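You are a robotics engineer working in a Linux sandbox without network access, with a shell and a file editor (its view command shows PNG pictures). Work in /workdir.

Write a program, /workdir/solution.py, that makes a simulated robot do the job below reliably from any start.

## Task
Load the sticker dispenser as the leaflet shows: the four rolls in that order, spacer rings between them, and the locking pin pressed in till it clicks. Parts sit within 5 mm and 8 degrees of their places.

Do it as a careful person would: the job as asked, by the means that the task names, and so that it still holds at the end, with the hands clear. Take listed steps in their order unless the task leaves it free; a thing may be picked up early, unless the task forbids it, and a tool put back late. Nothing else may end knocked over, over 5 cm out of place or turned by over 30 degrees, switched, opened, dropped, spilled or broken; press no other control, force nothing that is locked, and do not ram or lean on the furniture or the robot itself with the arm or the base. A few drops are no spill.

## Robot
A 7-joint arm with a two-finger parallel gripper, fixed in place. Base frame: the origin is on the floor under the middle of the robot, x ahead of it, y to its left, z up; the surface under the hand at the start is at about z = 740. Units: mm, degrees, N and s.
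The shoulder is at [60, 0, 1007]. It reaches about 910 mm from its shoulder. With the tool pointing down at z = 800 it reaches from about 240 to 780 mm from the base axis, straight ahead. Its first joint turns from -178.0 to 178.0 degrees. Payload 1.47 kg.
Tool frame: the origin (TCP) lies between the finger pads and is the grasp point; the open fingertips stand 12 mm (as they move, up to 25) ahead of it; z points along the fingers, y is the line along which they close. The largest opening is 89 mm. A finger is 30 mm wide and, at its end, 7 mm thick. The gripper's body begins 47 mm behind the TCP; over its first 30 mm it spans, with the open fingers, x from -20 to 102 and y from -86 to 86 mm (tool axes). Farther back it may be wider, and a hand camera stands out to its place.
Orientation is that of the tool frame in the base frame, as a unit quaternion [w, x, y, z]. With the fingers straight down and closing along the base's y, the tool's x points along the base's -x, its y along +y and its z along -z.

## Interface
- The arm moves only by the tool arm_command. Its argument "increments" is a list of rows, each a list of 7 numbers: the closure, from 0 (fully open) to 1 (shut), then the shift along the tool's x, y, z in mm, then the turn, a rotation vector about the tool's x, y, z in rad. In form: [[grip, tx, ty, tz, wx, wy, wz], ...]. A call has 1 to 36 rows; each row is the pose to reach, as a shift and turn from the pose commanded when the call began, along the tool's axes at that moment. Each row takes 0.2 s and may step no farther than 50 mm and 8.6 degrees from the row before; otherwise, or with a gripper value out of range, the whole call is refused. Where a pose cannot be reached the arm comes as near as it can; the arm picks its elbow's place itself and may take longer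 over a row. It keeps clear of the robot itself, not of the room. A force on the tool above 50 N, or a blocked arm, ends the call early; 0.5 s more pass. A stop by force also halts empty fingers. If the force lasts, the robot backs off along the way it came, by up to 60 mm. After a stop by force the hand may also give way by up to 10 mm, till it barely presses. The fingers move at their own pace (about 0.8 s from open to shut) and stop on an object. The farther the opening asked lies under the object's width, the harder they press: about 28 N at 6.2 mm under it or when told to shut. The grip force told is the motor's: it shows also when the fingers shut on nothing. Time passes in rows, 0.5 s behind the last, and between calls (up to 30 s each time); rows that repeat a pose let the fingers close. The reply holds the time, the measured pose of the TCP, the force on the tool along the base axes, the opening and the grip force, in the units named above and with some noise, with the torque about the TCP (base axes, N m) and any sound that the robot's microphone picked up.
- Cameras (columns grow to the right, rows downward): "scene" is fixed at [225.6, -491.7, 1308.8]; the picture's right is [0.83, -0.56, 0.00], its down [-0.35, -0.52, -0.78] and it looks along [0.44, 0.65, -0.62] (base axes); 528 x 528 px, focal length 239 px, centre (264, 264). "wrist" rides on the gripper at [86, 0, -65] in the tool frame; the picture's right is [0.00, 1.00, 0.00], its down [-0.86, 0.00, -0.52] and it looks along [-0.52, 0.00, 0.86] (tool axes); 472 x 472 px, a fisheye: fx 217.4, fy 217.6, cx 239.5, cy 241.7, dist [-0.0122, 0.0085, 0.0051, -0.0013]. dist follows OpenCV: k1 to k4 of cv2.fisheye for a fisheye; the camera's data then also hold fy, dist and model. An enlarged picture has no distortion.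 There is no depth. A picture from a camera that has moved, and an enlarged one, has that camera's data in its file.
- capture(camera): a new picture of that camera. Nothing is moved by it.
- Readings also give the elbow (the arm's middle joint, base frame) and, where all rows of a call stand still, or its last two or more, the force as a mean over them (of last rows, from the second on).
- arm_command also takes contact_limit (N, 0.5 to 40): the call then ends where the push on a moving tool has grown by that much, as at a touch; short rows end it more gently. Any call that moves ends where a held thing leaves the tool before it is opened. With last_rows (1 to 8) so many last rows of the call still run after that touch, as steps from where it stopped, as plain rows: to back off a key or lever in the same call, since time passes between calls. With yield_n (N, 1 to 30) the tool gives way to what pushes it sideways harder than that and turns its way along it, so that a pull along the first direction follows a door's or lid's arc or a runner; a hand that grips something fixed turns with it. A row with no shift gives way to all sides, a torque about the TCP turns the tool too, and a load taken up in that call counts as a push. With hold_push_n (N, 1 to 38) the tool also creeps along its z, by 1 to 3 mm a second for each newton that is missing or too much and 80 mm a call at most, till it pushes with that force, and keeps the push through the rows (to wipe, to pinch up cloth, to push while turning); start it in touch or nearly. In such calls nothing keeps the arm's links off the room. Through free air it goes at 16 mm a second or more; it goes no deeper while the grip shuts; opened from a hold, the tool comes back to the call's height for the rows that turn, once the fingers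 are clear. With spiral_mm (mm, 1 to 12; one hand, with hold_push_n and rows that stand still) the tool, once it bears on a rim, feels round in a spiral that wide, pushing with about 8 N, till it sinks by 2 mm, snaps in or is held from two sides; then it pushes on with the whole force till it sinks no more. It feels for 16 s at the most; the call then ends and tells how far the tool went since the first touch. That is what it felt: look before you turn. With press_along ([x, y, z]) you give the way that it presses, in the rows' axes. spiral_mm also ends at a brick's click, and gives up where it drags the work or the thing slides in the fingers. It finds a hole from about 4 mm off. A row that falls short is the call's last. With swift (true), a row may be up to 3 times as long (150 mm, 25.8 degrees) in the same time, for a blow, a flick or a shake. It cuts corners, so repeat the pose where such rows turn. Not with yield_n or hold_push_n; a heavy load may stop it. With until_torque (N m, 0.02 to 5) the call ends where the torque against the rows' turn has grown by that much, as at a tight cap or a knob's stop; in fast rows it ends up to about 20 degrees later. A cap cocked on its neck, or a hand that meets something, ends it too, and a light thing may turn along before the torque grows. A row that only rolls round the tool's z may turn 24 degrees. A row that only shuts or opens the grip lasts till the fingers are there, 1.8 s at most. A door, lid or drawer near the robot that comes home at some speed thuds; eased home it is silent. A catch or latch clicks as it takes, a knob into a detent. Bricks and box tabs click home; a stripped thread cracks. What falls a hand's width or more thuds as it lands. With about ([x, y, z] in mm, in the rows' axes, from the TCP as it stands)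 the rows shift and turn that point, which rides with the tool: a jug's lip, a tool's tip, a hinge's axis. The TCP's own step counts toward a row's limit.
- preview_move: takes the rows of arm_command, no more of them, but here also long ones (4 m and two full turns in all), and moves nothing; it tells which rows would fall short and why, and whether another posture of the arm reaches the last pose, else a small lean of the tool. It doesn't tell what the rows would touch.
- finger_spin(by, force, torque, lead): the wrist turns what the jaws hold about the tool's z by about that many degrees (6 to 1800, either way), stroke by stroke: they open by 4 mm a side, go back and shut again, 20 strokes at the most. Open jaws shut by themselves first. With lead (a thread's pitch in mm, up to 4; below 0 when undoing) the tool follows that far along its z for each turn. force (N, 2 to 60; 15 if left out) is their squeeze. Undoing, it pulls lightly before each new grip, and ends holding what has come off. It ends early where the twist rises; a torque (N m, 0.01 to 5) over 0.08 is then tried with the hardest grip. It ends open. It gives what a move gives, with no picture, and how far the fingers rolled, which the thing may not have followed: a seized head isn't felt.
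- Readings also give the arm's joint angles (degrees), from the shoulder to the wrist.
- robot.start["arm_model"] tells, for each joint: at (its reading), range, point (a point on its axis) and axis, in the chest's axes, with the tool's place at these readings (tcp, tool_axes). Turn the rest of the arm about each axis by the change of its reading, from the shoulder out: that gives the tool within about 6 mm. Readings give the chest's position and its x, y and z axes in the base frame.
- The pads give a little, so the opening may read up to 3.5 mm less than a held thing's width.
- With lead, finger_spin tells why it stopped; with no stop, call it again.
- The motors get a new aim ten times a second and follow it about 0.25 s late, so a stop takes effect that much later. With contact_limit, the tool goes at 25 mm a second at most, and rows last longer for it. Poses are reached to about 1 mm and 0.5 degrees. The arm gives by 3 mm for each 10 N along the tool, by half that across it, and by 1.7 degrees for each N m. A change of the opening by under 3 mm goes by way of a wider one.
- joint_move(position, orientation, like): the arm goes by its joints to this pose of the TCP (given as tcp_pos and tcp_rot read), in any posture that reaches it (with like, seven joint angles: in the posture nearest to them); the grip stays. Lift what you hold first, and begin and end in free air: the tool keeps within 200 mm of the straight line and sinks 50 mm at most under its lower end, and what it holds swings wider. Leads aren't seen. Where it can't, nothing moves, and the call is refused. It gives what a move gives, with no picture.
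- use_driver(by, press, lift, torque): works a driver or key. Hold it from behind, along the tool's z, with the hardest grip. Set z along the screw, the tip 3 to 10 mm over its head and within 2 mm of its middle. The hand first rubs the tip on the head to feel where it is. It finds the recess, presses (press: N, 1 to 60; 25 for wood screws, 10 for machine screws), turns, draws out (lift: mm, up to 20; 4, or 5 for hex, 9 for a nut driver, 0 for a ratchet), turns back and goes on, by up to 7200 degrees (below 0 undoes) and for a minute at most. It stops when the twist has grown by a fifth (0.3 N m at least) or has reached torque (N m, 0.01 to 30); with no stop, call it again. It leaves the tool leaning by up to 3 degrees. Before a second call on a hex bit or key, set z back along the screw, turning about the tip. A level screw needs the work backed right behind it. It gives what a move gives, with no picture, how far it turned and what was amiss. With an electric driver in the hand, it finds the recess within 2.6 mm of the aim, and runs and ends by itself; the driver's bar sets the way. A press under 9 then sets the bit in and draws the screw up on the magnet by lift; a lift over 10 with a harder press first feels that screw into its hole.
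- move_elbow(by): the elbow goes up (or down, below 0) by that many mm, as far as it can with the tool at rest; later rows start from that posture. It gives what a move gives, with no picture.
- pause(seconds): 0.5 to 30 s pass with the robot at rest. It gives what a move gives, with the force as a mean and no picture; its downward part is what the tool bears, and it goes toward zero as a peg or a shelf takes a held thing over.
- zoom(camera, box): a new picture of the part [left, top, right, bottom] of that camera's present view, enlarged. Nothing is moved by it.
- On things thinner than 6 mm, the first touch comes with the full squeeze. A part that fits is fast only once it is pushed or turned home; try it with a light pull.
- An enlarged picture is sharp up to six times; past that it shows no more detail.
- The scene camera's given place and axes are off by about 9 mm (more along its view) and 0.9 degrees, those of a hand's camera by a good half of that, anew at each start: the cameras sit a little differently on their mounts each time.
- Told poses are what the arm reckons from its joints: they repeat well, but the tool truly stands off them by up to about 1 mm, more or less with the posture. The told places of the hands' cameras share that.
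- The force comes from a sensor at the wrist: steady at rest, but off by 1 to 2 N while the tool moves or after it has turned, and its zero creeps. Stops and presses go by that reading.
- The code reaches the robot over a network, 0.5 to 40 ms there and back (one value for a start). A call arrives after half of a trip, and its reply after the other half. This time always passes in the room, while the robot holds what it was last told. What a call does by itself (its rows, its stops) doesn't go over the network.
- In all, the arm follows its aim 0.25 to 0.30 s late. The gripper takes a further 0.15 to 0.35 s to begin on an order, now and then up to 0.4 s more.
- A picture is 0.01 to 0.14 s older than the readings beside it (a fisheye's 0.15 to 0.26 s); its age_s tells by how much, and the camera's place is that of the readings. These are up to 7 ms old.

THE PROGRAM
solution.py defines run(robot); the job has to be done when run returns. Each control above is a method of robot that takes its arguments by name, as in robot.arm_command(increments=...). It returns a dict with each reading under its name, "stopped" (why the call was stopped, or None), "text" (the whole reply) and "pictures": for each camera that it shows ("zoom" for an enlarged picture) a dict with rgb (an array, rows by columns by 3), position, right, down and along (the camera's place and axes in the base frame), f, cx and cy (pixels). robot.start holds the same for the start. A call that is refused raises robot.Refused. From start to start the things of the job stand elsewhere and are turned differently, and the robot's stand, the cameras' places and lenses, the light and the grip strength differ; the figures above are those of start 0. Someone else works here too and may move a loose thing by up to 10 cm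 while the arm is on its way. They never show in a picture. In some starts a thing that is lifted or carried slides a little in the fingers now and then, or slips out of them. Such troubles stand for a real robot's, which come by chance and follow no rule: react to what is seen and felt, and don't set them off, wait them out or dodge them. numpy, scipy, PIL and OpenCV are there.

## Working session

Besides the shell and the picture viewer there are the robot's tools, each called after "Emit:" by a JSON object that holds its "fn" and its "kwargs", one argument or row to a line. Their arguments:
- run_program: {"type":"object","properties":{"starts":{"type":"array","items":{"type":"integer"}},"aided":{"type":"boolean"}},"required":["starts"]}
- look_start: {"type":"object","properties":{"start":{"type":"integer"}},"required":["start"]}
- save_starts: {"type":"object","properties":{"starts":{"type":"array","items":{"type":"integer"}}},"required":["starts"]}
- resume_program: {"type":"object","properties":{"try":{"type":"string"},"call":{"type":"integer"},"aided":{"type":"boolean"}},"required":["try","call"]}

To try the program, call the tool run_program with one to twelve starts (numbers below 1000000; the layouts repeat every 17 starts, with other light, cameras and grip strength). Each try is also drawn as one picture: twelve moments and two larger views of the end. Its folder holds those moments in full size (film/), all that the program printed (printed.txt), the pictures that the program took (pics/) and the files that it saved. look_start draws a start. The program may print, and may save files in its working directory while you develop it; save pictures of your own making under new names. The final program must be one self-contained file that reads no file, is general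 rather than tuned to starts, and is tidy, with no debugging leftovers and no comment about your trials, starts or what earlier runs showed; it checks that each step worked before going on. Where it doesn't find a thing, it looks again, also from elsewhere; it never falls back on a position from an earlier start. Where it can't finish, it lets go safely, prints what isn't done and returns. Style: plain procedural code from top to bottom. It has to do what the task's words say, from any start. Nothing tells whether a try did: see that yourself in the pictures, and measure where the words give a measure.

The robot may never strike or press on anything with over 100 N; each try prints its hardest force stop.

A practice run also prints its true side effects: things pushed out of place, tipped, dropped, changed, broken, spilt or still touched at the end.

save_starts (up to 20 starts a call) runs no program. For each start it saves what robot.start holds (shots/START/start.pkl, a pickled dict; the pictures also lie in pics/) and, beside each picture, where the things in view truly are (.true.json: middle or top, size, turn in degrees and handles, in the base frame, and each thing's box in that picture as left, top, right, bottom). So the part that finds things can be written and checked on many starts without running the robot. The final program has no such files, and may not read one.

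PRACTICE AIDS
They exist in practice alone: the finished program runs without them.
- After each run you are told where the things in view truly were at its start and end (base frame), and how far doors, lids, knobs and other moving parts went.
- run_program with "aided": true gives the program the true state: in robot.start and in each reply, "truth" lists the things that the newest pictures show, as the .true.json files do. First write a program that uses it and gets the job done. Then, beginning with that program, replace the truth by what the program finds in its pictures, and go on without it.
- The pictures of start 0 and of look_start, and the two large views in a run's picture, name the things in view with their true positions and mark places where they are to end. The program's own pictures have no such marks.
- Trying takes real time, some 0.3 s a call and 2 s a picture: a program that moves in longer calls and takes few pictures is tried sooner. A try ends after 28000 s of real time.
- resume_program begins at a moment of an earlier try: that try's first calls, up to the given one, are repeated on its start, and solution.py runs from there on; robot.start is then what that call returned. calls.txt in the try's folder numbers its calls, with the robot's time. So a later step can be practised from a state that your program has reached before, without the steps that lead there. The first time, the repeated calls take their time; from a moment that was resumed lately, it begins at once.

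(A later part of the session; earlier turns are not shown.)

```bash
    """The tool's pose with the shut fingertips on the head of the pin at that depth."""
    top = apply(pin_in_hole(depth), -HEAD_HALF * X)
    azimuth, toward_tip = bearing(top - SHOULDER), bearing(on_rod(0)[:, 0])
    for lean, turned in product((0, 8, 16, 24), (60, -60, 90, -90, 30, -30, 0, 120, -120)):
        rotation = from_polar(azimuth, 0, 0, wrap(toward_tip + turned - azimuth), 0, -lean, 0)[:3, :3]
        tips = box((-12, 12), (-7, 7), (tip_reach(0),)) @ rotation.T
        pose = frame(rotation, top - tips[tips[:, 2] < tips[:, 2].min() + 1].mean(0))
        if all(reachable(at, 8) and clearance(at, 0, others_than("pin")) > 6 for at in (shifted(pose, h * Z) for h in (-8, 50))):
            return pose
    raise Trouble("the pin's head is out of reach")


def press_pin():
    """If the pin stands in its hole, press it home with the shut fingertips; tell whether it is home."""
    home = pressing_pose(PIN_HOME)
    travel(shifted(home, 50 * Z))
    set_opening(30)
    if not check_dispenser([close_up(apply(on_rod(40), -30 * Z), 110)]):
        find_dispenser()
        raise Trouble("the dispenser has moved")
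    if pin_depth(close_up(pin_in_hole(18)[:3, 3], 48)) is None:
        return False
    set_opening(0)
    home, arm["clicked"] = pressing_pose(PIN_HOME), False
    for force in 16, 24, 34:
        move(shifted(home, 24 * Z))
        feel(shifted(home, -(3 + 0.35 * force) * Z), force, 1.5)
        short = (arm["tool"] - home)[2, 3]
        #D dbg('press', float(short), arm["force"], arm["clicked"])
        if arm["clicked"] or short < 1.5 and force > 20:
            break
    move(shifted(home, 50 * Z))
    set_opening(30)
    depth = pin_depth(close_up(pin_in_hole(PIN_HOME)[:3, 3], 48))
    if depth is None or depth < PIN_HOME - 4 or not arm["clicked"] and short > 1.5:
        raise Trouble("the pin did not click home")
    return True


def load_pin():
    for _ in range(12):
        try:
            if not holding() and world.get("at the rod") == "pin":
                if press_pin():
                    return
                world["at the rod"] = None
            if not holding():
                find_pin()
                pick_up("pin", plan_pinning)
            if not start_pin():
                lay_down()
        except Trouble as trouble:
            print("Trying again:", trouble)
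            recover()
    raise Lost("the pin is not home")


# ---------------------------------------------------------------- the job

def stand_down():
    """Put down what is still held, and leave the hand well clear."""
    try:
        recover()
        if holding():
            lay_down()
        move(lifted(arm["aim"], CARRY_HEIGHT + 70))
    except (Trouble, arm["robot"].Refused) as trouble:
        print("The hand could not be cleared:", trouble)


def run(robot):
    begin(robot)
    missing = ["the rolls", "the spacer rings", "pin"]
    try:
        unfold(survey_pose(-80 if polar(arm["aim"])[0] < -20 else 40))
        order = get_bearings()
        missing = order + ["pin"]
        for name, x in places_on_rod(order).items():
            load_disc(name, x, order)
            missing.remove(name)
        load_pin()
        print("Done:", ", ".join(order), "and the pin are in place.")
    except (Lost, Trouble, robot.Refused) as trouble:
        print(f"Not done: {trouble}. Still to be put on: {', '.join(missing)}.")
    stand_down()
E
python3 - <<'E'
p='/workdir/src/p1_shapes.py'; s=open(p).read()
s=s.replace("# The leaflet: origin","PIN_START, PIN_HOME = 14.0, PIN_TIP - PIN_COLLAR  # how deep it goes in freely, and when it is home\n# The leaflet: origin")
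open(p,'w').write(s)
E
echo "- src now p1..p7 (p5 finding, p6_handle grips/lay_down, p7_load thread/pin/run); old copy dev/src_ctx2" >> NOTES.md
cat > /tmp/a.py <<'E'
exec(open('/workdir/dev/off.py').read())
out=[]
def dbg(*a): out.append(a)
src=''.join(open('/workdir/src/'+f).read() for f in sorted(os.listdir('/workdir/src')) if f[:2] in('p6',))
import re; exec(re.sub(r'(?m)^(\s*)#D ',r'\1',src))
V=load2('014_start36'); world['mount']=world['log'][-1]['mount']; world['loaded']={}; map_table(V['survey2']); arm.update(aim=survey_pose(0),held=None,opening=80)
M=pickle.load(open('/workdir/dev/mounts.pkl','rb'))
for n in range(17):
    T=[]
    for f in glob.glob(f'/workdir/shots/{n}/pics/*.true.json'):
        t=json.load(open(f)); T+=t if isinstance(t,list) else t['things']
    for r in glob.glob('/workdir/runs/01[1245]*/log2.pkl'):
        if int(r.split('start')[1].split('/')[0])%17==n:
            for e in pickle.load(open(r,'rb'))['log'][:14]: T+=e.get('truth') or []
    P={}; rings=[]
    for t in T:
        k=kind(t); p=true_pose(t)
        if k=='ring':
            if all(distance(p,q)>10 for q in rings): rings.append(p)
        elif k in SHAPES: P.setdefault(k,p)
    for i,p in enumerate(rings): P['ring %d'%(i+1)]=p
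    if len(P)<11: print(n,'missing',sorted(P)); 
    if 'leaflet' not in P: continue
    for k in ROLLS: P[k]=along(-P['cradle'][:3,0],P[k][:3,3])
    world['places']=P; world['loaded']={}; cr=P.pop('cradle'); order=['blue','ring 1','red','ring 2','yellow','ring 3','green']; res=[]; t0=time.time()
    for name,x in places_on_rod(order).items():
        if name not in P: continue
        try:
            g=choose_grip(name,lambda seat,spare:plan_threading(name,x,seat,spare)); o=out[-1]; th=plan_threading(name,x,g['seat'],0)
            res.append('%d/%d%s:%s'%(round(np.degrees(np.arctan2(g['seat'][2,0],g['seat'][0,0]))%360),o[-1],'' if o[-2]==14 else '!',th and '%d%s'%(th[0],'+%.0f'%(th[1]-x) if th[1]>x else '')))
        except Trouble as t: res.append('NONE')
        world['loaded'][name]=x; set_dispenser(P['dispenser'])
    P['cradle']=cr; t1=time.time()
    if 'pin' in P:
        g=choose_grip('pin',plan_pinning); o=out[-1]; print(n,*res,'| pin',g['seat'][:3,0][[0,2]],g['seat'][:3,3][[0,2]],*o[-4:-1],round(o[-1]),plan_pinning(g['seat'],0),'press',round(angle_between(pressing_pose(27)[:3,2],-Z)),'%.0f %.0f'%(t1-t0,time.time()-t1))
E
python3 /tmp/a.py
```

```text
0 180/0:0 180/0:0 180/0:0 180/0:0 180/0:0 180/0:0 180/0:0 | pin [0. 1.] [0. 8.] 17 True 14 0 180 press 0 1 0
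1 180/0:0 180/0:0 180/0:0 180/0:0 180/0:0 180/0:0 180/0:0 | pin [-1.  0.] [50. 21.] 7 True 2 3 None press 0 1 2
2 180/0:0 180/0:0 180/0:0 180/0:0 180/0:0 180/0:0 180/0:0 | pin [0. 1.] [0. 8.] 17 True 14 0 180 press 0 1 0
3 180/0:0 186/5:0 180/0:0 180/0:0 180/0:0 180/0:0 180/0:0 | pin [0. 1.] [0. 8.] 17 True 14 0 180 press 0 1 0
4 180/0:0 180/0:0 180/0:0 180/0:0 180/0:0 180/0:0 180/0:0 | pin [0. 1.] [0. 8.] 17 True 14 0 180 press 0 1 0
5 180/0:0 180/0:0 180/0:0 180/0:0 180/0:0 180/0:0 180/0:0 | pin [-0.17  0.98] [0. 8.] 17 True 14 10 180 press 0 1 0
6 180/0:0 192/12:0 180/0:0 180/0:0 180/0:0 180/0:0 180/0:0 | pin [0. 1.] [0. 8.] 17 True 14 0 180 press 0 1 0
7 180/0:0 192/12:0 180/0:0 180/0:0 180/0:0 180/0:0 180/0:0 | pin [1. 0.] [-50.  18.] 17 True 2 8 None press 0 1 1
8 12/13:0+2 18/17:0 12/13:0 12/11:0 12/13:0 12/11:0 12/13:0 | pin [-0.17  0.98] [0. 8.] 17 True 14 10 180 press 8 7 1
9 180/5:0 180/0:0 180/0:0 180/0:0 180/12:0 180/0:0 180/0:0 | pin [-0.5   0.87] [0. 8.] 17 True 14 30 180 press 0 1 0
10 180/0:0 180/0:0 180/0:0 180/0:0 180/0:0 180/0:0 180/0:0 | pin [1. 0.] [-43.  21.] 17 True 2 3 None press 0 1 1
11 180/0:0 180/0:0 180/0:0 180/0:0 180/0:0 180/0:0 180/0:0 | pin [-0.94 -0.34] [-9.4  17.58] 17 True 2 9 None press 0 1 0
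12 0/0:-16 0/0:-16 0/5:-16 0/0:-16 0/5:-16 0/0:-16 0/0:-16 | pin [-0.17  0.98] [0. 8.] 17 True 14 10 180 press 0 2 0
13 missing ['blue', 'dispenser', 'green', 'pin', 'red', 'ring 1', 'ring 2', 'ring 3', 'yellow']
14 0/0:8 354/5:24 0/0:8 174/6:0 354/8:24 174/6:0 0/0:8 | pin [-0.34  0.94] [0. 8.] 17 True 14 19 180 press 0 2 0
15 180/0:8 180/0:8 180/0:8 180/0:8 180/0:8 180/0:8 180/0:8 | pin [0.74 0.67] [ 0. 12.] 17 True 14 24 72 press 0 1 3
16 180/0:8 180/0:0 180/0:0 180/0:0 180/0:0 180/0:0 180/0:0 | pin [0. 1.] [0. 8.] 17 True 14 0 180 press 0 1 0
```

```bash
cd /workdir && wc -l src/*.py && cat dev/build.sh && cat dev/logtail.py
```

```text
  237 src/p1_shapes.py
  239 src/p2_vision.py
  200 src/p3_search.py
  205 src/p4_motion.py
  230 src/p5_job.py
  202 src/p6_handle.py
  280 src/p7_load.py
 1593 total
#!/bin/bash
# build.sh [log [extra.py]] : log keeps the '#D ' lines and appends the logger
cd /workdir
if [ "$1" = log ]; then (cat src/p*.py | sed -E 's/^(\s*)#D /\1/'; [ -n "$2" ] && cat $2; cat dev/logtail.py) > solution.py
else cat src/p*.py | grep -v '^\s*#D ' > solution.py; fi
python3 -c "import ast;ast.parse(open('solution.py').read())" && wc -l solution.py


# ---- dev logging
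import pickle as _pk, sys as _sys, time as _time, traceback as _tb
_LOG=[]; _TXT=[]; _N=[0]; _TAG=['']; _TRUTH=[None]
def dbg(*a):
    _TXT.append('[%d] '%_N[0]+' '.join(np.array2string(x,precision=2,suppress_small=True) if isinstance(x,np.ndarray) else ('%.2f'%x if isinstance(x,float) else str(x)) for x in a))
class _Proxy:
    def __init__(s,r): s.r=r; s.start=r.start; s.Refused=r.Refused; _TRUTH[0]=r.start.get('truth')
    def __getattr__(s,n):
        def f(**kw):
            fr=_sys._getframe(1); names=[]
            while fr and len(names)<7 and fr.f_code.co_name!='run': names.append(fr.f_code.co_name); fr=fr.f_back
            rep=getattr(s.r,n)(**kw); _N[0]+=1
            if rep.get('truth'): _TRUTH[0]=rep['truth']
            e={k:v for k,v in rep.items() if k not in('pictures','text')}
            e.update(n=_N[0],call=n,stack=names,tag=_TAG[0],pics={k:{a:b for a,b in p.items() if a!='rgb'} for k,p in rep.get('pictures',{}).items()},opening=arm.get('opening'),mount=world.get('mount'),places=dict(world.get('places',{})),table=world.get('table'),held=arm.get('held'),kw=kw)
            _LOG.append(e)
            if 'tcp_pos' in rep: dbg(n,'<'.join(names[1:5]),len(kw.get('increments',[])),rep['tcp_pos'],'F',rep['wrist_force'],'w',rep['grip_width'],'J',[round(j) for j in rep['joint angles']],rep.get('heard') or '',(rep['stopped'] or '')[:90])
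            else: dbg(n,'<'.join(names[1:5]))
            return rep
        return f
_run=run
def run(robot):
    t0=_time.process_time()
    try: _run(_Proxy(robot))
    except Exception: _TXT.append(_tb.format_exc()); print(_tb.format_exc()[-600:])
    finally:
        _TXT.append('cpu %.1f'%(_time.process_time()-t0))
        _pk.dump({'log':_LOG,'told':world.get('told mount'),'table colour':world.get('table colour'),'start':{k:v for k,v in robot.start.items() if k!='pictures'}},open('log2.pkl','wb')); open('mylog.txt','w').write('\n'.join(_TXT)+'\n')
```

```bash
cd /workdir && cat src/p1*.py src/p2*.py
```

```text
"""Load the sticker dispenser: rolls and spacer rings in the leaflet's order, then the locking pin.

Everything is found with the wrist camera, by fitting the known shapes to its pictures.
Lengths are in mm, angles in degrees, poses are 4 x 4 matrices in the base frame.
"""
from functools import cache
from itertools import permutations, product

import cv2
import numpy as np
from scipy.spatial import ConvexHull
from scipy.spatial.transform import Rotation

X, Y, Z = np.eye(3)
ROLLS = ("red", "green", "blue", "yellow")

# The arm.
SHOULDER = np.array([60.0, 0.0, 1007.0])
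UPPER_ARM, FOREARM, FOREARM_BEND, WRIST_OFFSET, WRIST_LENGTH = 297.7, 351.2, 12.75, 76.0, 247.0
FULL_OPENING = 88.8
CARRY_HEIGHT = 160.0
# The dispenser: origin under the middle of its plate, x along the rod to its tip.
ROD_HEIGHT, ROD_RADIUS = 75.0, 12.0
ROD_ROOT, ROD_HOLE, ROD_TIP = -102.0, 42.1, 58.1
# The pin: origin in the middle of its head, x along it to its tip.
HEAD_HALF, HEAD_RADIUS, PIN_COLLAR, PIN_TIP = 10.0, 8.9, 26.0, 53.0
PIN_START, PIN_HOME = 14.0, PIN_TIP - PIN_COLLAR  # how deep it goes in freely, and when it is home
# The leaflet: origin in the middle of its lower edge, x to the reader's right, y away from the reader.
SHEET_UP = np.array([0.0, np.sin(np.radians(25)), np.cos(np.radians(25))])
# The places on which the table is mapped.
GRID_STEP = 5.0
GRID = np.stack(np.meshgrid(np.arange(-300, 1100, GRID_STEP), np.arange(-1000, 1000, GRID_STEP), [0.0]), -1)[:, :, 0]

arm = {}    # the robot, its last readings and the pose last commanded
world = {}  # what has been found out so far


class Trouble(Exception):
    """A step went wrong and may be tried again."""


class Lost(Exception):
    """The job cannot be finished."""


# ---------------------------------------------------------------- poses

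def unit(v):
    return v / np.linalg.norm(v, axis=-1, keepdims=True)


def heading(angle):
    return np.array([np.cos(np.radians(angle)), np.sin(np.radians(angle)), 0.0])


def bearing(v):
    return np.degrees(np.arctan2(v[1], v[0]))


def wrap(angle):
    return (angle + 180) % 360 - 180


def turn(degrees):
    """The rotation for a rotation vector given in degrees."""
    return Rotation.from_rotvec(degrees, degrees=True).as_matrix()


def turn_of(rotation):
    return Rotation.from_matrix(rotation).as_rotvec(degrees=True)


def angle_between(a, b):
    return np.degrees(np.arccos(np.clip(unit(a) @ unit(b), -1, 1)))


def turn_onto(a, b):
    """The shortest rotation that takes direction a to direction b."""
    axis = np.cross(a, b)
    return turn(axis / (np.linalg.norm(axis) + 1e-12) * angle_between(a, b))


def frame(rotation=np.eye(3), place=(0, 0, 0)):
    pose = np.eye(4)
    pose[:3, :3], pose[:3, 3] = rotation, place
    return pose


def along(axis, place):
    """A pose whose x runs along the axis and whose y is level."""
    return frame(turn(Z * bearing(axis)) @ turn(Y * (angle_between(axis, Z) - 90)), place)


def shifted(pose, by):
    return frame(pose[:3, :3], pose[:3, 3] + by)


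def apply(pose, points):
    return np.asarray(points, float) @ pose[:3, :3].T + pose[:3, 3]


def inverse(pose):
    return frame(pose[:3, :3].T, -pose[:3, 3] @ pose[:3, :3])


def distance(a, b):
    return np.linalg.norm(a[:3, 3] - b[:3, 3])


# ---------------------------------------------------------------- shapes, made of convex solids

def box(xs, ys, zs):
    return np.array(list(product(xs, ys, zs)), float)


def lathe(profile, height=0.0, sides=40):
    """The corners of a body turned about x, from pairs of x and radius."""
    angles = np.arange(sides) * 2 * np.pi / sides
    return np.array([[x, r * np.cos(a), height + r * np.sin(a)] for x, r in profile for a in angles])


def curve(points, normals):
    """A closed line on a surface, as edge samples: point, direction and the normals on its two sides."""
    directions = unit(np.roll(points, -1, 0) - np.roll(points, 1, 0))
    normals = np.broadcast_to(normals, points.shape)
    return np.stack([points, directions, normals, normals], 1)


def make_shape(solids, curves=(), spacing=4.0):
    """Faces and edge samples of a thing, from pairs of corner points and colour."""
    faces, edges, colours = [], [], []
    for corners, colour in solids:
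        hull = ConvexHull(corners)
        faces.append(np.unique(hull.equations.round(5), axis=0))
        for i, k in product(range(len(hull.simplices)), range(3)):
            j = hull.neighbors[i, k]
            first, second = hull.equations[i, :3], hull.equations[j, :3]
            if j > i and first @ second < 0.99999:
                a, b = corners[np.delete(hull.simplices[i], k)]
                count = max(1, round(np.linalg.norm(b - a) / spacing))
                edges += [[a + (b - a) * (s + 0.5) / count, unit(b - a), first, second] for s in range(count)]
                colours += [colour] * count
    for samples in curves:
        edges += list(samples)
        colours += [""] * len(samples)
    points = np.vstack([np.array(edges)[:, 0]] + [corners for corners, _ in solids])
    return {"faces": faces, "edges": np.array(edges), "colours": np.array(colours), "points": points}


def disc_shape(radius, half, bore, colour):
    bores = [curve(lathe([(side * half, bore)], sides=28), side * X) for side in (-1, 1)]
    shape = make_shape([(lathe([(-half, radius), (half, radius)], sides=48), colour)], bores, 3.0)
    return shape | {"radius": radius, "half": half}


def dispenser_shape(*load):
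    corner = [(12.7 + 20 * np.cos(a), 88.5 + 20 * np.sin(a)) for a in np.radians(np.arange(10, 91, 20))]
    upright = np.array([[x, side * y, z] for x in (ROD_ROOT - 9.5, ROD_ROOT) for side in (-1, 1)
                        for y, z in corner + [(44.6, 12)]])
    rod = lathe([(ROD_ROOT, ROD_RADIUS), (ROD_TIP - 5, ROD_RADIUS), (ROD_TIP, 7.8)], ROD_HEIGHT, 32)
    rim = np.array([3.05 * heading(a) for a in range(0, 360, 15)])
    rim[:, 2] = np.sqrt(ROD_RADIUS ** 2 - rim[:, 1] ** 2)
    hole = curve(rim + [ROD_HOLE, 0, ROD_HEIGHT], unit(rim * [0, 1, 1]))
    plate = box((-119.6, 119.6), (-54.6, 54.6), (1.5, 12.6))
    return make_shape([(plate, "grey"), (upright, "grey"), (rod, ""), *load], [hole])


def leaflet_shape():
    def patch(left, right, low, high, front):
        return np.array([x * X + v * SHEET_UP + y * Y for x, v, y in box((left, right), (low, high), (front, 0.5))])
    return make_shape([(patch(-210, 210, 0, 292, 0), "white"), (patch(56, 196, 14.5, 80, -0.1), "dark")], spacing=10)


def cradle_shape(half, rails_end, *extras):
    rails = [box((5 - half, rails_end), (13 * side, 26 * side), (8, 13)) for side in (-1, 1)]
    return make_shape([(part, "wood") for part in (box((-half, half), (-40, 40), (1, 8)), *rails, *extras)])


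def pin_shape():
    head = lathe([(-HEAD_HALF, 7.5), (1.4 - HEAD_HALF, HEAD_RADIUS), (HEAD_HALF - 0.6, HEAD_RADIUS), (HEAD_HALF, 8.3)], sides=24)
    collar = lathe([(HEAD_HALF, 4.9), (PIN_COLLAR, 4.9)], sides=20)
    shaft = lathe([(PIN_COLLAR, 3), (PIN_TIP - 2, 3), (PIN_TIP, 1.8)], sides=16)
    shape = make_shape([(head, "black"), (collar, "steel"), (shaft, "steel")], spacing=1.5)
    return shape | {"radius": HEAD_RADIUS, "half": HEAD_HALF}


def tip_reach(opening):
    """How far the fingertips stand ahead of the TCP: they swing on links."""
    return np.sqrt(55 ** 2 - (opening / 2 - 8.9) ** 2) - 30


def hand_corners(opening):
    """The hand's solids in the tool frame: the fingers first, the camera last."""
    tip, inner = tip_reach(opening), opening / 2
    knuckle = min(inner + 52, 86)
    finger = [np.vstack([box((-15, 15), (inner, inner + 7), (tip - 41, tip - 3)),
                         box((-12, 12), (inner, inner + 7), (tip,))]),
              box((-11, 11), (inner + 7, inner + 14), (tip - 45, tip - 10)),
              np.array([[x, y, z] for x in (-13, 13) for y, z in [(inner + 3, tip - 41), (inner + 19, tip - 40),
                        (knuckle, tip - 66), (knuckle, tip - 80), (12, -50)]])]
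    body = np.vstack([box((-25, 25), (-53, 53), (-47,)), box((-40, 40), (-57, 57), (-150, -250))])
    return (finger + [part * [1, -1, 1] for part in finger]
            + [body, box((-55, -28), (-16, 16), (-120, -76)), box((62, 104), (-22, 22), (-95, -47))])


@cache
def hand_shape(opening):
    return make_shape([(corners, "") for corners in hand_corners(opening)], spacing=5)


def kind_of(name):
    return name.split()[0]


def shape_of(name):
    return SHAPES[kind_of(name)]


def gap(shape, pose, other, other_pose):
    """About how far two things are apart; below 0 they overlap."""
    relative = inverse(other_pose) @ pose
    pairs = (apply(relative, shape["points"]), other), (apply(inverse(relative), other["points"]), shape)
    return min((points @ planes[:, :3].T + planes[:, 3]).max(1).min()
               for points, thing in pairs for planes in thing["faces"])


def placed(faces, pose):
    """The solids' faces, moved to a pose."""
    return [planes @ inverse(pose) for planes in faces]


SHAPES = {colour: disc_shape(27.0, 11.9, 13.3, colour) for colour in ROLLS} | {
    "ring": disc_shape(28.85, 5.95, 14.0, "white"), "dispenser": dispenser_shape(), "leaflet": leaflet_shape(),
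    "cradle": cradle_shape(145, 104, box((112, 142), (-15, 15), (8, 38))), "tray": cradle_shape(80, 75),
    "pin": pin_shape()}


# ---------------------------------------------------------------- pictures

def camera_pose(picture):
    axes = np.column_stack([picture["right"], picture["down"], picture["along"]])
    return frame(Rotation.from_matrix(axes).as_matrix(), picture["position"])


def make_view(picture, opening):
    """A wrist picture with its lens, the tool's pose, and the hand as something that hides things."""
    tool = camera_pose(picture) @ inverse(world["told mount"])
    hand = [ConvexHull(corners).equations for corners in hand_corners(opening)[:-2]]
    lens = {key: picture[key] for key in ("f", "fy", "cx", "cy", "dist") if key in picture}
    image = cv2.GaussianBlur(picture["rgb"].astype(np.float32), (0, 0), 0.9)
    return lens | {"tool": tool, "hand": placed(hand, tool), "image": image, "layers": {}}


def camera_of(view):
    return view["tool"] @ world["mount"]


def project(view, points, camera=None):
    local = apply(inverse(camera_of(view) if camera is None else camera), points)
    if view.get("dist") is None:
        flat = local[..., :2] / np.maximum(local[..., 2:], 1e-3)
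    else:
        off_axis = np.linalg.norm(local[..., :2], axis=-1, keepdims=True) + 1e-9
        angle = np.arctan2(off_axis, local[..., 2:])
        bent = angle * (1 + sum(k * angle ** (2 * i + 2) for i, k in enumerate(view["dist"])))
        flat = local[..., :2] / off_axis * np.where(angle < 1.5, bent, 9)
    return flat * [view["f"], view.get("fy", view["f"])] + [view["cx"] - 0.5, view["cy"] - 0.5]


def in_picture(view, pixels):
    inside = ((pixels > 2) & (pixels < np.array(view["image"].shape[1::-1]) - 3)).all(-1)
    if view.get("dist") is not None:
        inside &= np.linalg.norm(pixels - [view["cx"], view["cy"]], axis=-1) < 1.06 * view["f"]
    return inside


def pixels_per_mm(view, point):
    return view["f"] / np.linalg.norm(point - camera_of(view)[:3, 3])


def sample(image, pixels):
    grid = np.clip(pixels, -5, 5000).astype(np.float32).reshape(-1, pixels.shape[-2], 2)
    values = cv2.remap(image, grid, None, cv2.INTER_LINEAR, borderMode=cv2.BORDER_REPLICATE)
    return values.reshape(pixels.shape[:-1] + image.shape[2:])


def tints(colours):
    """Redness, blueness and brightness as logarithms, measured from the table's colour."""
    red, green, blue = np.moveaxis(np.log((colours + 8) / (world["table colour"] + 8)), -1, 0)
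    return red - green, blue - green, (red + green + blue) / 3


def learn_table_colour(image):
    """The table's colour stands for the light and the camera's colour cast."""
    colours = image.reshape(-1, 3) + 1
    redness, yellowness = np.log(colours[:, 0] / colours[:, 1]), np.log(colours[:, 1] / colours[:, 2])
    tan = (yellowness > 0.2) & (yellowness < 0.85) & (redness > -0.12) & (redness < 0.3) & (colours[:, 1] > 60)
    world["table colour"] = np.median(colours[tan], 0)


def colour_mask(image, colour):
    """How surely each pixel has the colour, from 0 to 1."""
    red, blue, light = tints(image)
    margins = {
        "red": [red - 0.26],
        "green": [-0.27 - red, 0.25 - blue],
        "blue": [blue - 0.45, -0.15 - red],
        "yellow": [-0.16 - blue, 0.2 - red],
        "wood": [red - 0.06, 0.24 - red, blue + 0.12, 0.2 - blue],
        "table": [0.06 - abs(red), 0.1 - abs(blue), light + 0.7],
        "white": [blue - 0.12, 0.35 - blue, red + 0.17, 0.04 - red, (light + 0.3) / 3],
        "grey": [blue - 0.2, 0.52 - blue, red + 0.27, -0.02 - red],
        "dark": [blue - 0.1, red + 0.3, 0.05 - red, (-0.35 - light) / 3],
        "steel": [blue - 0.1, 0.5 - blue, red + 0.25, 0.04 - red],
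        "black": [blue - 0.08, 0.48 - blue, red + 0.25, 0.04 - red, (-0.3 - light) / 3],
    }[colour]
    return np.clip(np.minimum.reduce(margins) / 0.06 + 0.5, 0, 1).astype(np.float32)


def layer(view, colour, blur=0.0):
    """A colour's mask, or without a colour the picture itself, blurred by about that many pixels."""
    key = colour, round(2 * np.log2(blur + 0.5))
    if key not in view["layers"]:
        plain = colour_mask(view["image"], colour) if colour else view["image"]
        view["layers"][key] = cv2.GaussianBlur(plain, (0, 0), 2 ** (key[1] / 2))
    return view["layers"][key]


def hidden(points, eye, solids, skin=0.4):
    """Which points lie behind one of the solids, seen from the eye."""
    behind = np.zeros(len(points), bool)
    for planes in solids:
        height = points @ planes[:, :3].T + planes[:, 3] + skin
        rise = (eye - points) @ planes[:, :3].T + 1e-9
        crossing = -height / rise
        behind |= np.where(rise < 0, crossing, 0).max(1, initial=0) < np.where(rise > 0, crossing, 1).min(1, initial=1)
    return behind


def outline(shape, pose, view, others, most=500):
    """The shape's edges that the view should show.

    Gives their points, the directions across them (outward at a silhouette), the colours inside the
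    silhouettes, and the share of the edges that is in plain view.
    """
    eye = camera_of(view)[:3, 3]
    own_eye = apply(inverse(pose), eye)
    points, directions, first, second = np.moveaxis(shape["edges"], 1, 0)
    sight = unit(own_eye - points)
    a, b, bend = (first * sight).sum(1), (second * sight).sum(1), (first * second).sum(1)
    silhouette = a * b < 0
    chosen = np.flatnonzero(silhouette | ((np.minimum(a, b) > 0.25) & ((bend < 0.85) | (bend > 0.99999))))
    chosen = chosen[np.unique(np.linspace(0, len(chosen) - 1, most).astype(int))]
    chosen = chosen[~hidden(points[chosen], own_eye, shape["faces"])]
    across = unit(np.cross(directions[chosen], sight[chosen]) + 1e-9)
    across *= np.where((across * (first + second)[chosen]).sum(1) < 0, -1, 1)[:, None]
    points = apply(pose, points[chosen])
    seen = in_picture(view, project(view, points)) & ~hidden(points, eye, view["hand"] + list(others), -0.7)
    colours = np.where(silhouette[chosen], shape["colours"][chosen], "")
    return points[seen], across[seen] @ pose[:3, :3].T, colours[seen], seen.sum() / max(len(seen), 1)


def rate(shape, pose, shifts, views, blur, others):
    """For each shift of the pose: how well do colour borders and edges follow the shape's outline?"""
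    scores = np.zeros(len(shifts))
    for view in views:
        points, across, colours, share = outline(shape, pose, view, others, 120)
        if len(points) < 8:
            continue
        pixels = 0.6 * blur * pixels_per_mm(view, pose[:3, 3])
        inner, outer = (project(view, points + side * blur * across + shifts[:, None]) for side in (-1, 1))
        image = layer(view, "", pixels)
        fits = 0.4 * np.minimum(np.linalg.norm(sample(image, inner) - sample(image, outer), axis=-1) / 40, 1)
        for colour in set(colours) - {""}:
            mask, these = layer(view, colour, pixels), colours == colour
            fits[:, these] += sample(mask, inner[:, these]) - sample(mask, outer[:, these])
        scores += (fits * in_picture(view, outer)).mean(1) * min(1, share / 0.6)
    return scores / len(views)


def sweep(shape, poses, spans, step, views, others=(), keep=3):
    """Try each pose on a grid of shifts along the span vectors; give the best few."""
    ticks = [np.linspace(-1, 1, 2 * int(np.ceil(np.linalg.norm(span) / step)) + 1) for span in spans]
    shifts = np.array(list(product(*ticks))) @ np.array(spans, float)
    rated = []
    for pose in poses:
        scores = rate(shape, pose, shifts, views, step, others)
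        rated.append((scores.max(), shifted(pose, shifts[scores.argmax()])))
    return sorted(rated, key=lambda entry: -entry[0])[:keep]


def find_edges(view, points, across, colours, reach):
    """The picture's edge next to each point, within a reach in mm: pixel, normal, strength, offset."""
    pixels = project(view, points)
    normals = unit(project(view, points + 0.1 * across) - pixels)
    width = max(2.0, reach * pixels_per_mm(view, points.mean(0)))
    steps = np.arange(-np.ceil(width) - 1.5, np.ceil(width) + 2, 0.5)
    lines = pixels[:, None] + steps[:, None] * normals[:, None]
    profile = sum(sample(view["image"], lines + k * normals[:, None, ::-1] * [1, -1]) for k in (-2, 0, 2)) / 3
    slope = np.linalg.norm(profile[:, 4:] - profile[:, :-4], axis=2) / 2
    before, middle, after, steps = slope[:, :-2], slope[:, 1:-1], slope[:, 2:], steps[3:-3]
    merit = np.where((middle >= before) & (middle > after), middle ** 0.7 * np.exp(-(steps / width) ** 2), 0)
    for colour in set(colours) - {""}:
        these = colours == colour
        inner, outer = (sample(layer(view, colour), lines[these, 3:-3] + k * normals[these, None]) for k in (-3, 3))
        merit[these] *= 0.25 + np.clip(inner - outer, -0.2, 1)
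    best = np.arange(len(points)), merit.argmax(1)
    vertex = (before[best] - after[best]) / (2 * (before[best] - 2 * middle[best] + after[best]) - 1e-6)
    offsets = steps[best[1]] + 0.5 * np.clip(vertex, -0.5, 0.5)
    strength = np.clip((middle[best] - 1) / 4, 0, 1) * (merit[best] > 0)
    return pixels + offsets[:, None] * normals, normals, strength, offsets


def support(shape, pose, views, others=(), enough=0.6):
    """The share of the shape's expected edges that the pictures do show, from 0 to 1.

    A view counts for less where not enough of the shape is in plain view.
    """
    shares = []
    for view in views:
        points, across, colours, share = outline(shape, pose, view, others)
        if len(points) >= 8:
            _, _, strength, offsets = find_edges(view, points, across, colours, 1.0)
            tolerance = max(1.0, 0.6 * pixels_per_mm(view, points.mean(0)))
            shares.append(np.mean(strength * (abs(offsets) < tolerance)) * min(1, share / enough))
    return sum(shares) / len(views)


def refine(shape, pose, views, reaches, leeway, others=(), axes=np.eye(3), calibrate=False):
    """Pull the shape onto the pictures' edges, looking for them ever nearer.

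    leeway is how unsure the pose is: shifts along the axes and turns about them.
    With calibrate, the camera's place on the hand is fitted along with it.
    """
    leeway = np.array(list(leeway) + ([6, 6, 6, 0.8, 0.8, 0.8] if calibrate else [0] * 6), float)
    free, change, mount = np.flatnonzero(leeway), np.zeros(12), world["mount"]

    def poses(values):
        return (frame(turn(axes @ values[3:6]) @ pose[:3, :3], pose[:3, 3] + axes @ values[:3]),
                mount @ frame(turn(values[9:]), values[6:9]))

    def errors(values, matches):
        thing, camera = poses(values)
        return np.concatenate([((project(view, apply(thing, own), view["tool"] @ camera) - goal) * normals).sum(1)
                               for view, own, goal, normals in matches])

    for reach in reaches:
        thing, matches, weights, widths = poses(change)[0], [], [], []
        for view in views:
            points, across, colours, _ = outline(shape, thing, view, others)
            if len(points) >= 8:
                goal, normals, strength, _ = find_edges(view, points, across, colours, reach)
                scale = pixels_per_mm(view, points.mean(0))
                matches.append((view, apply(inverse(thing), points), goal, normals))
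                weights += list(strength / max(1.5, 0.5 * scale) ** 2)
                widths += [0.4 * max(2.0, reach * scale)] * len(points)
        if not matches:
            break
        now = errors(change, matches)
        slopes = np.column_stack([(errors(change + 0.01 * np.eye(12)[k], matches) - now) / 0.01 for k in free])
        step = np.zeros(len(free))
        for _ in range(5):
            trust = np.array(weights) / (1 + ((now + slopes @ step) / widths) ** 2) ** 2
            step = -np.linalg.solve(slopes.T @ (slopes * trust[:, None]) + np.diag(leeway[free] ** -2),
                                    slopes.T @ (trust * now) + change[free] / leeway[free] ** 2)
        change[free] += step
        world["mount"] = poses(change)[1]
    return poses(change)[0]


def best_fit(shape, guesses, views, reaches, leeway, others=(), axes=np.eye(3), enough=0.6):
    """Refine each guess; give the best support and its pose."""
    fits = [refine(shape, guess, views, reaches, leeway, others, axes) for guess in guesses]
    return max(((support(shape, fit, views, others, enough), fit) for fit in fits), key=lambda entry: entry[0])
```

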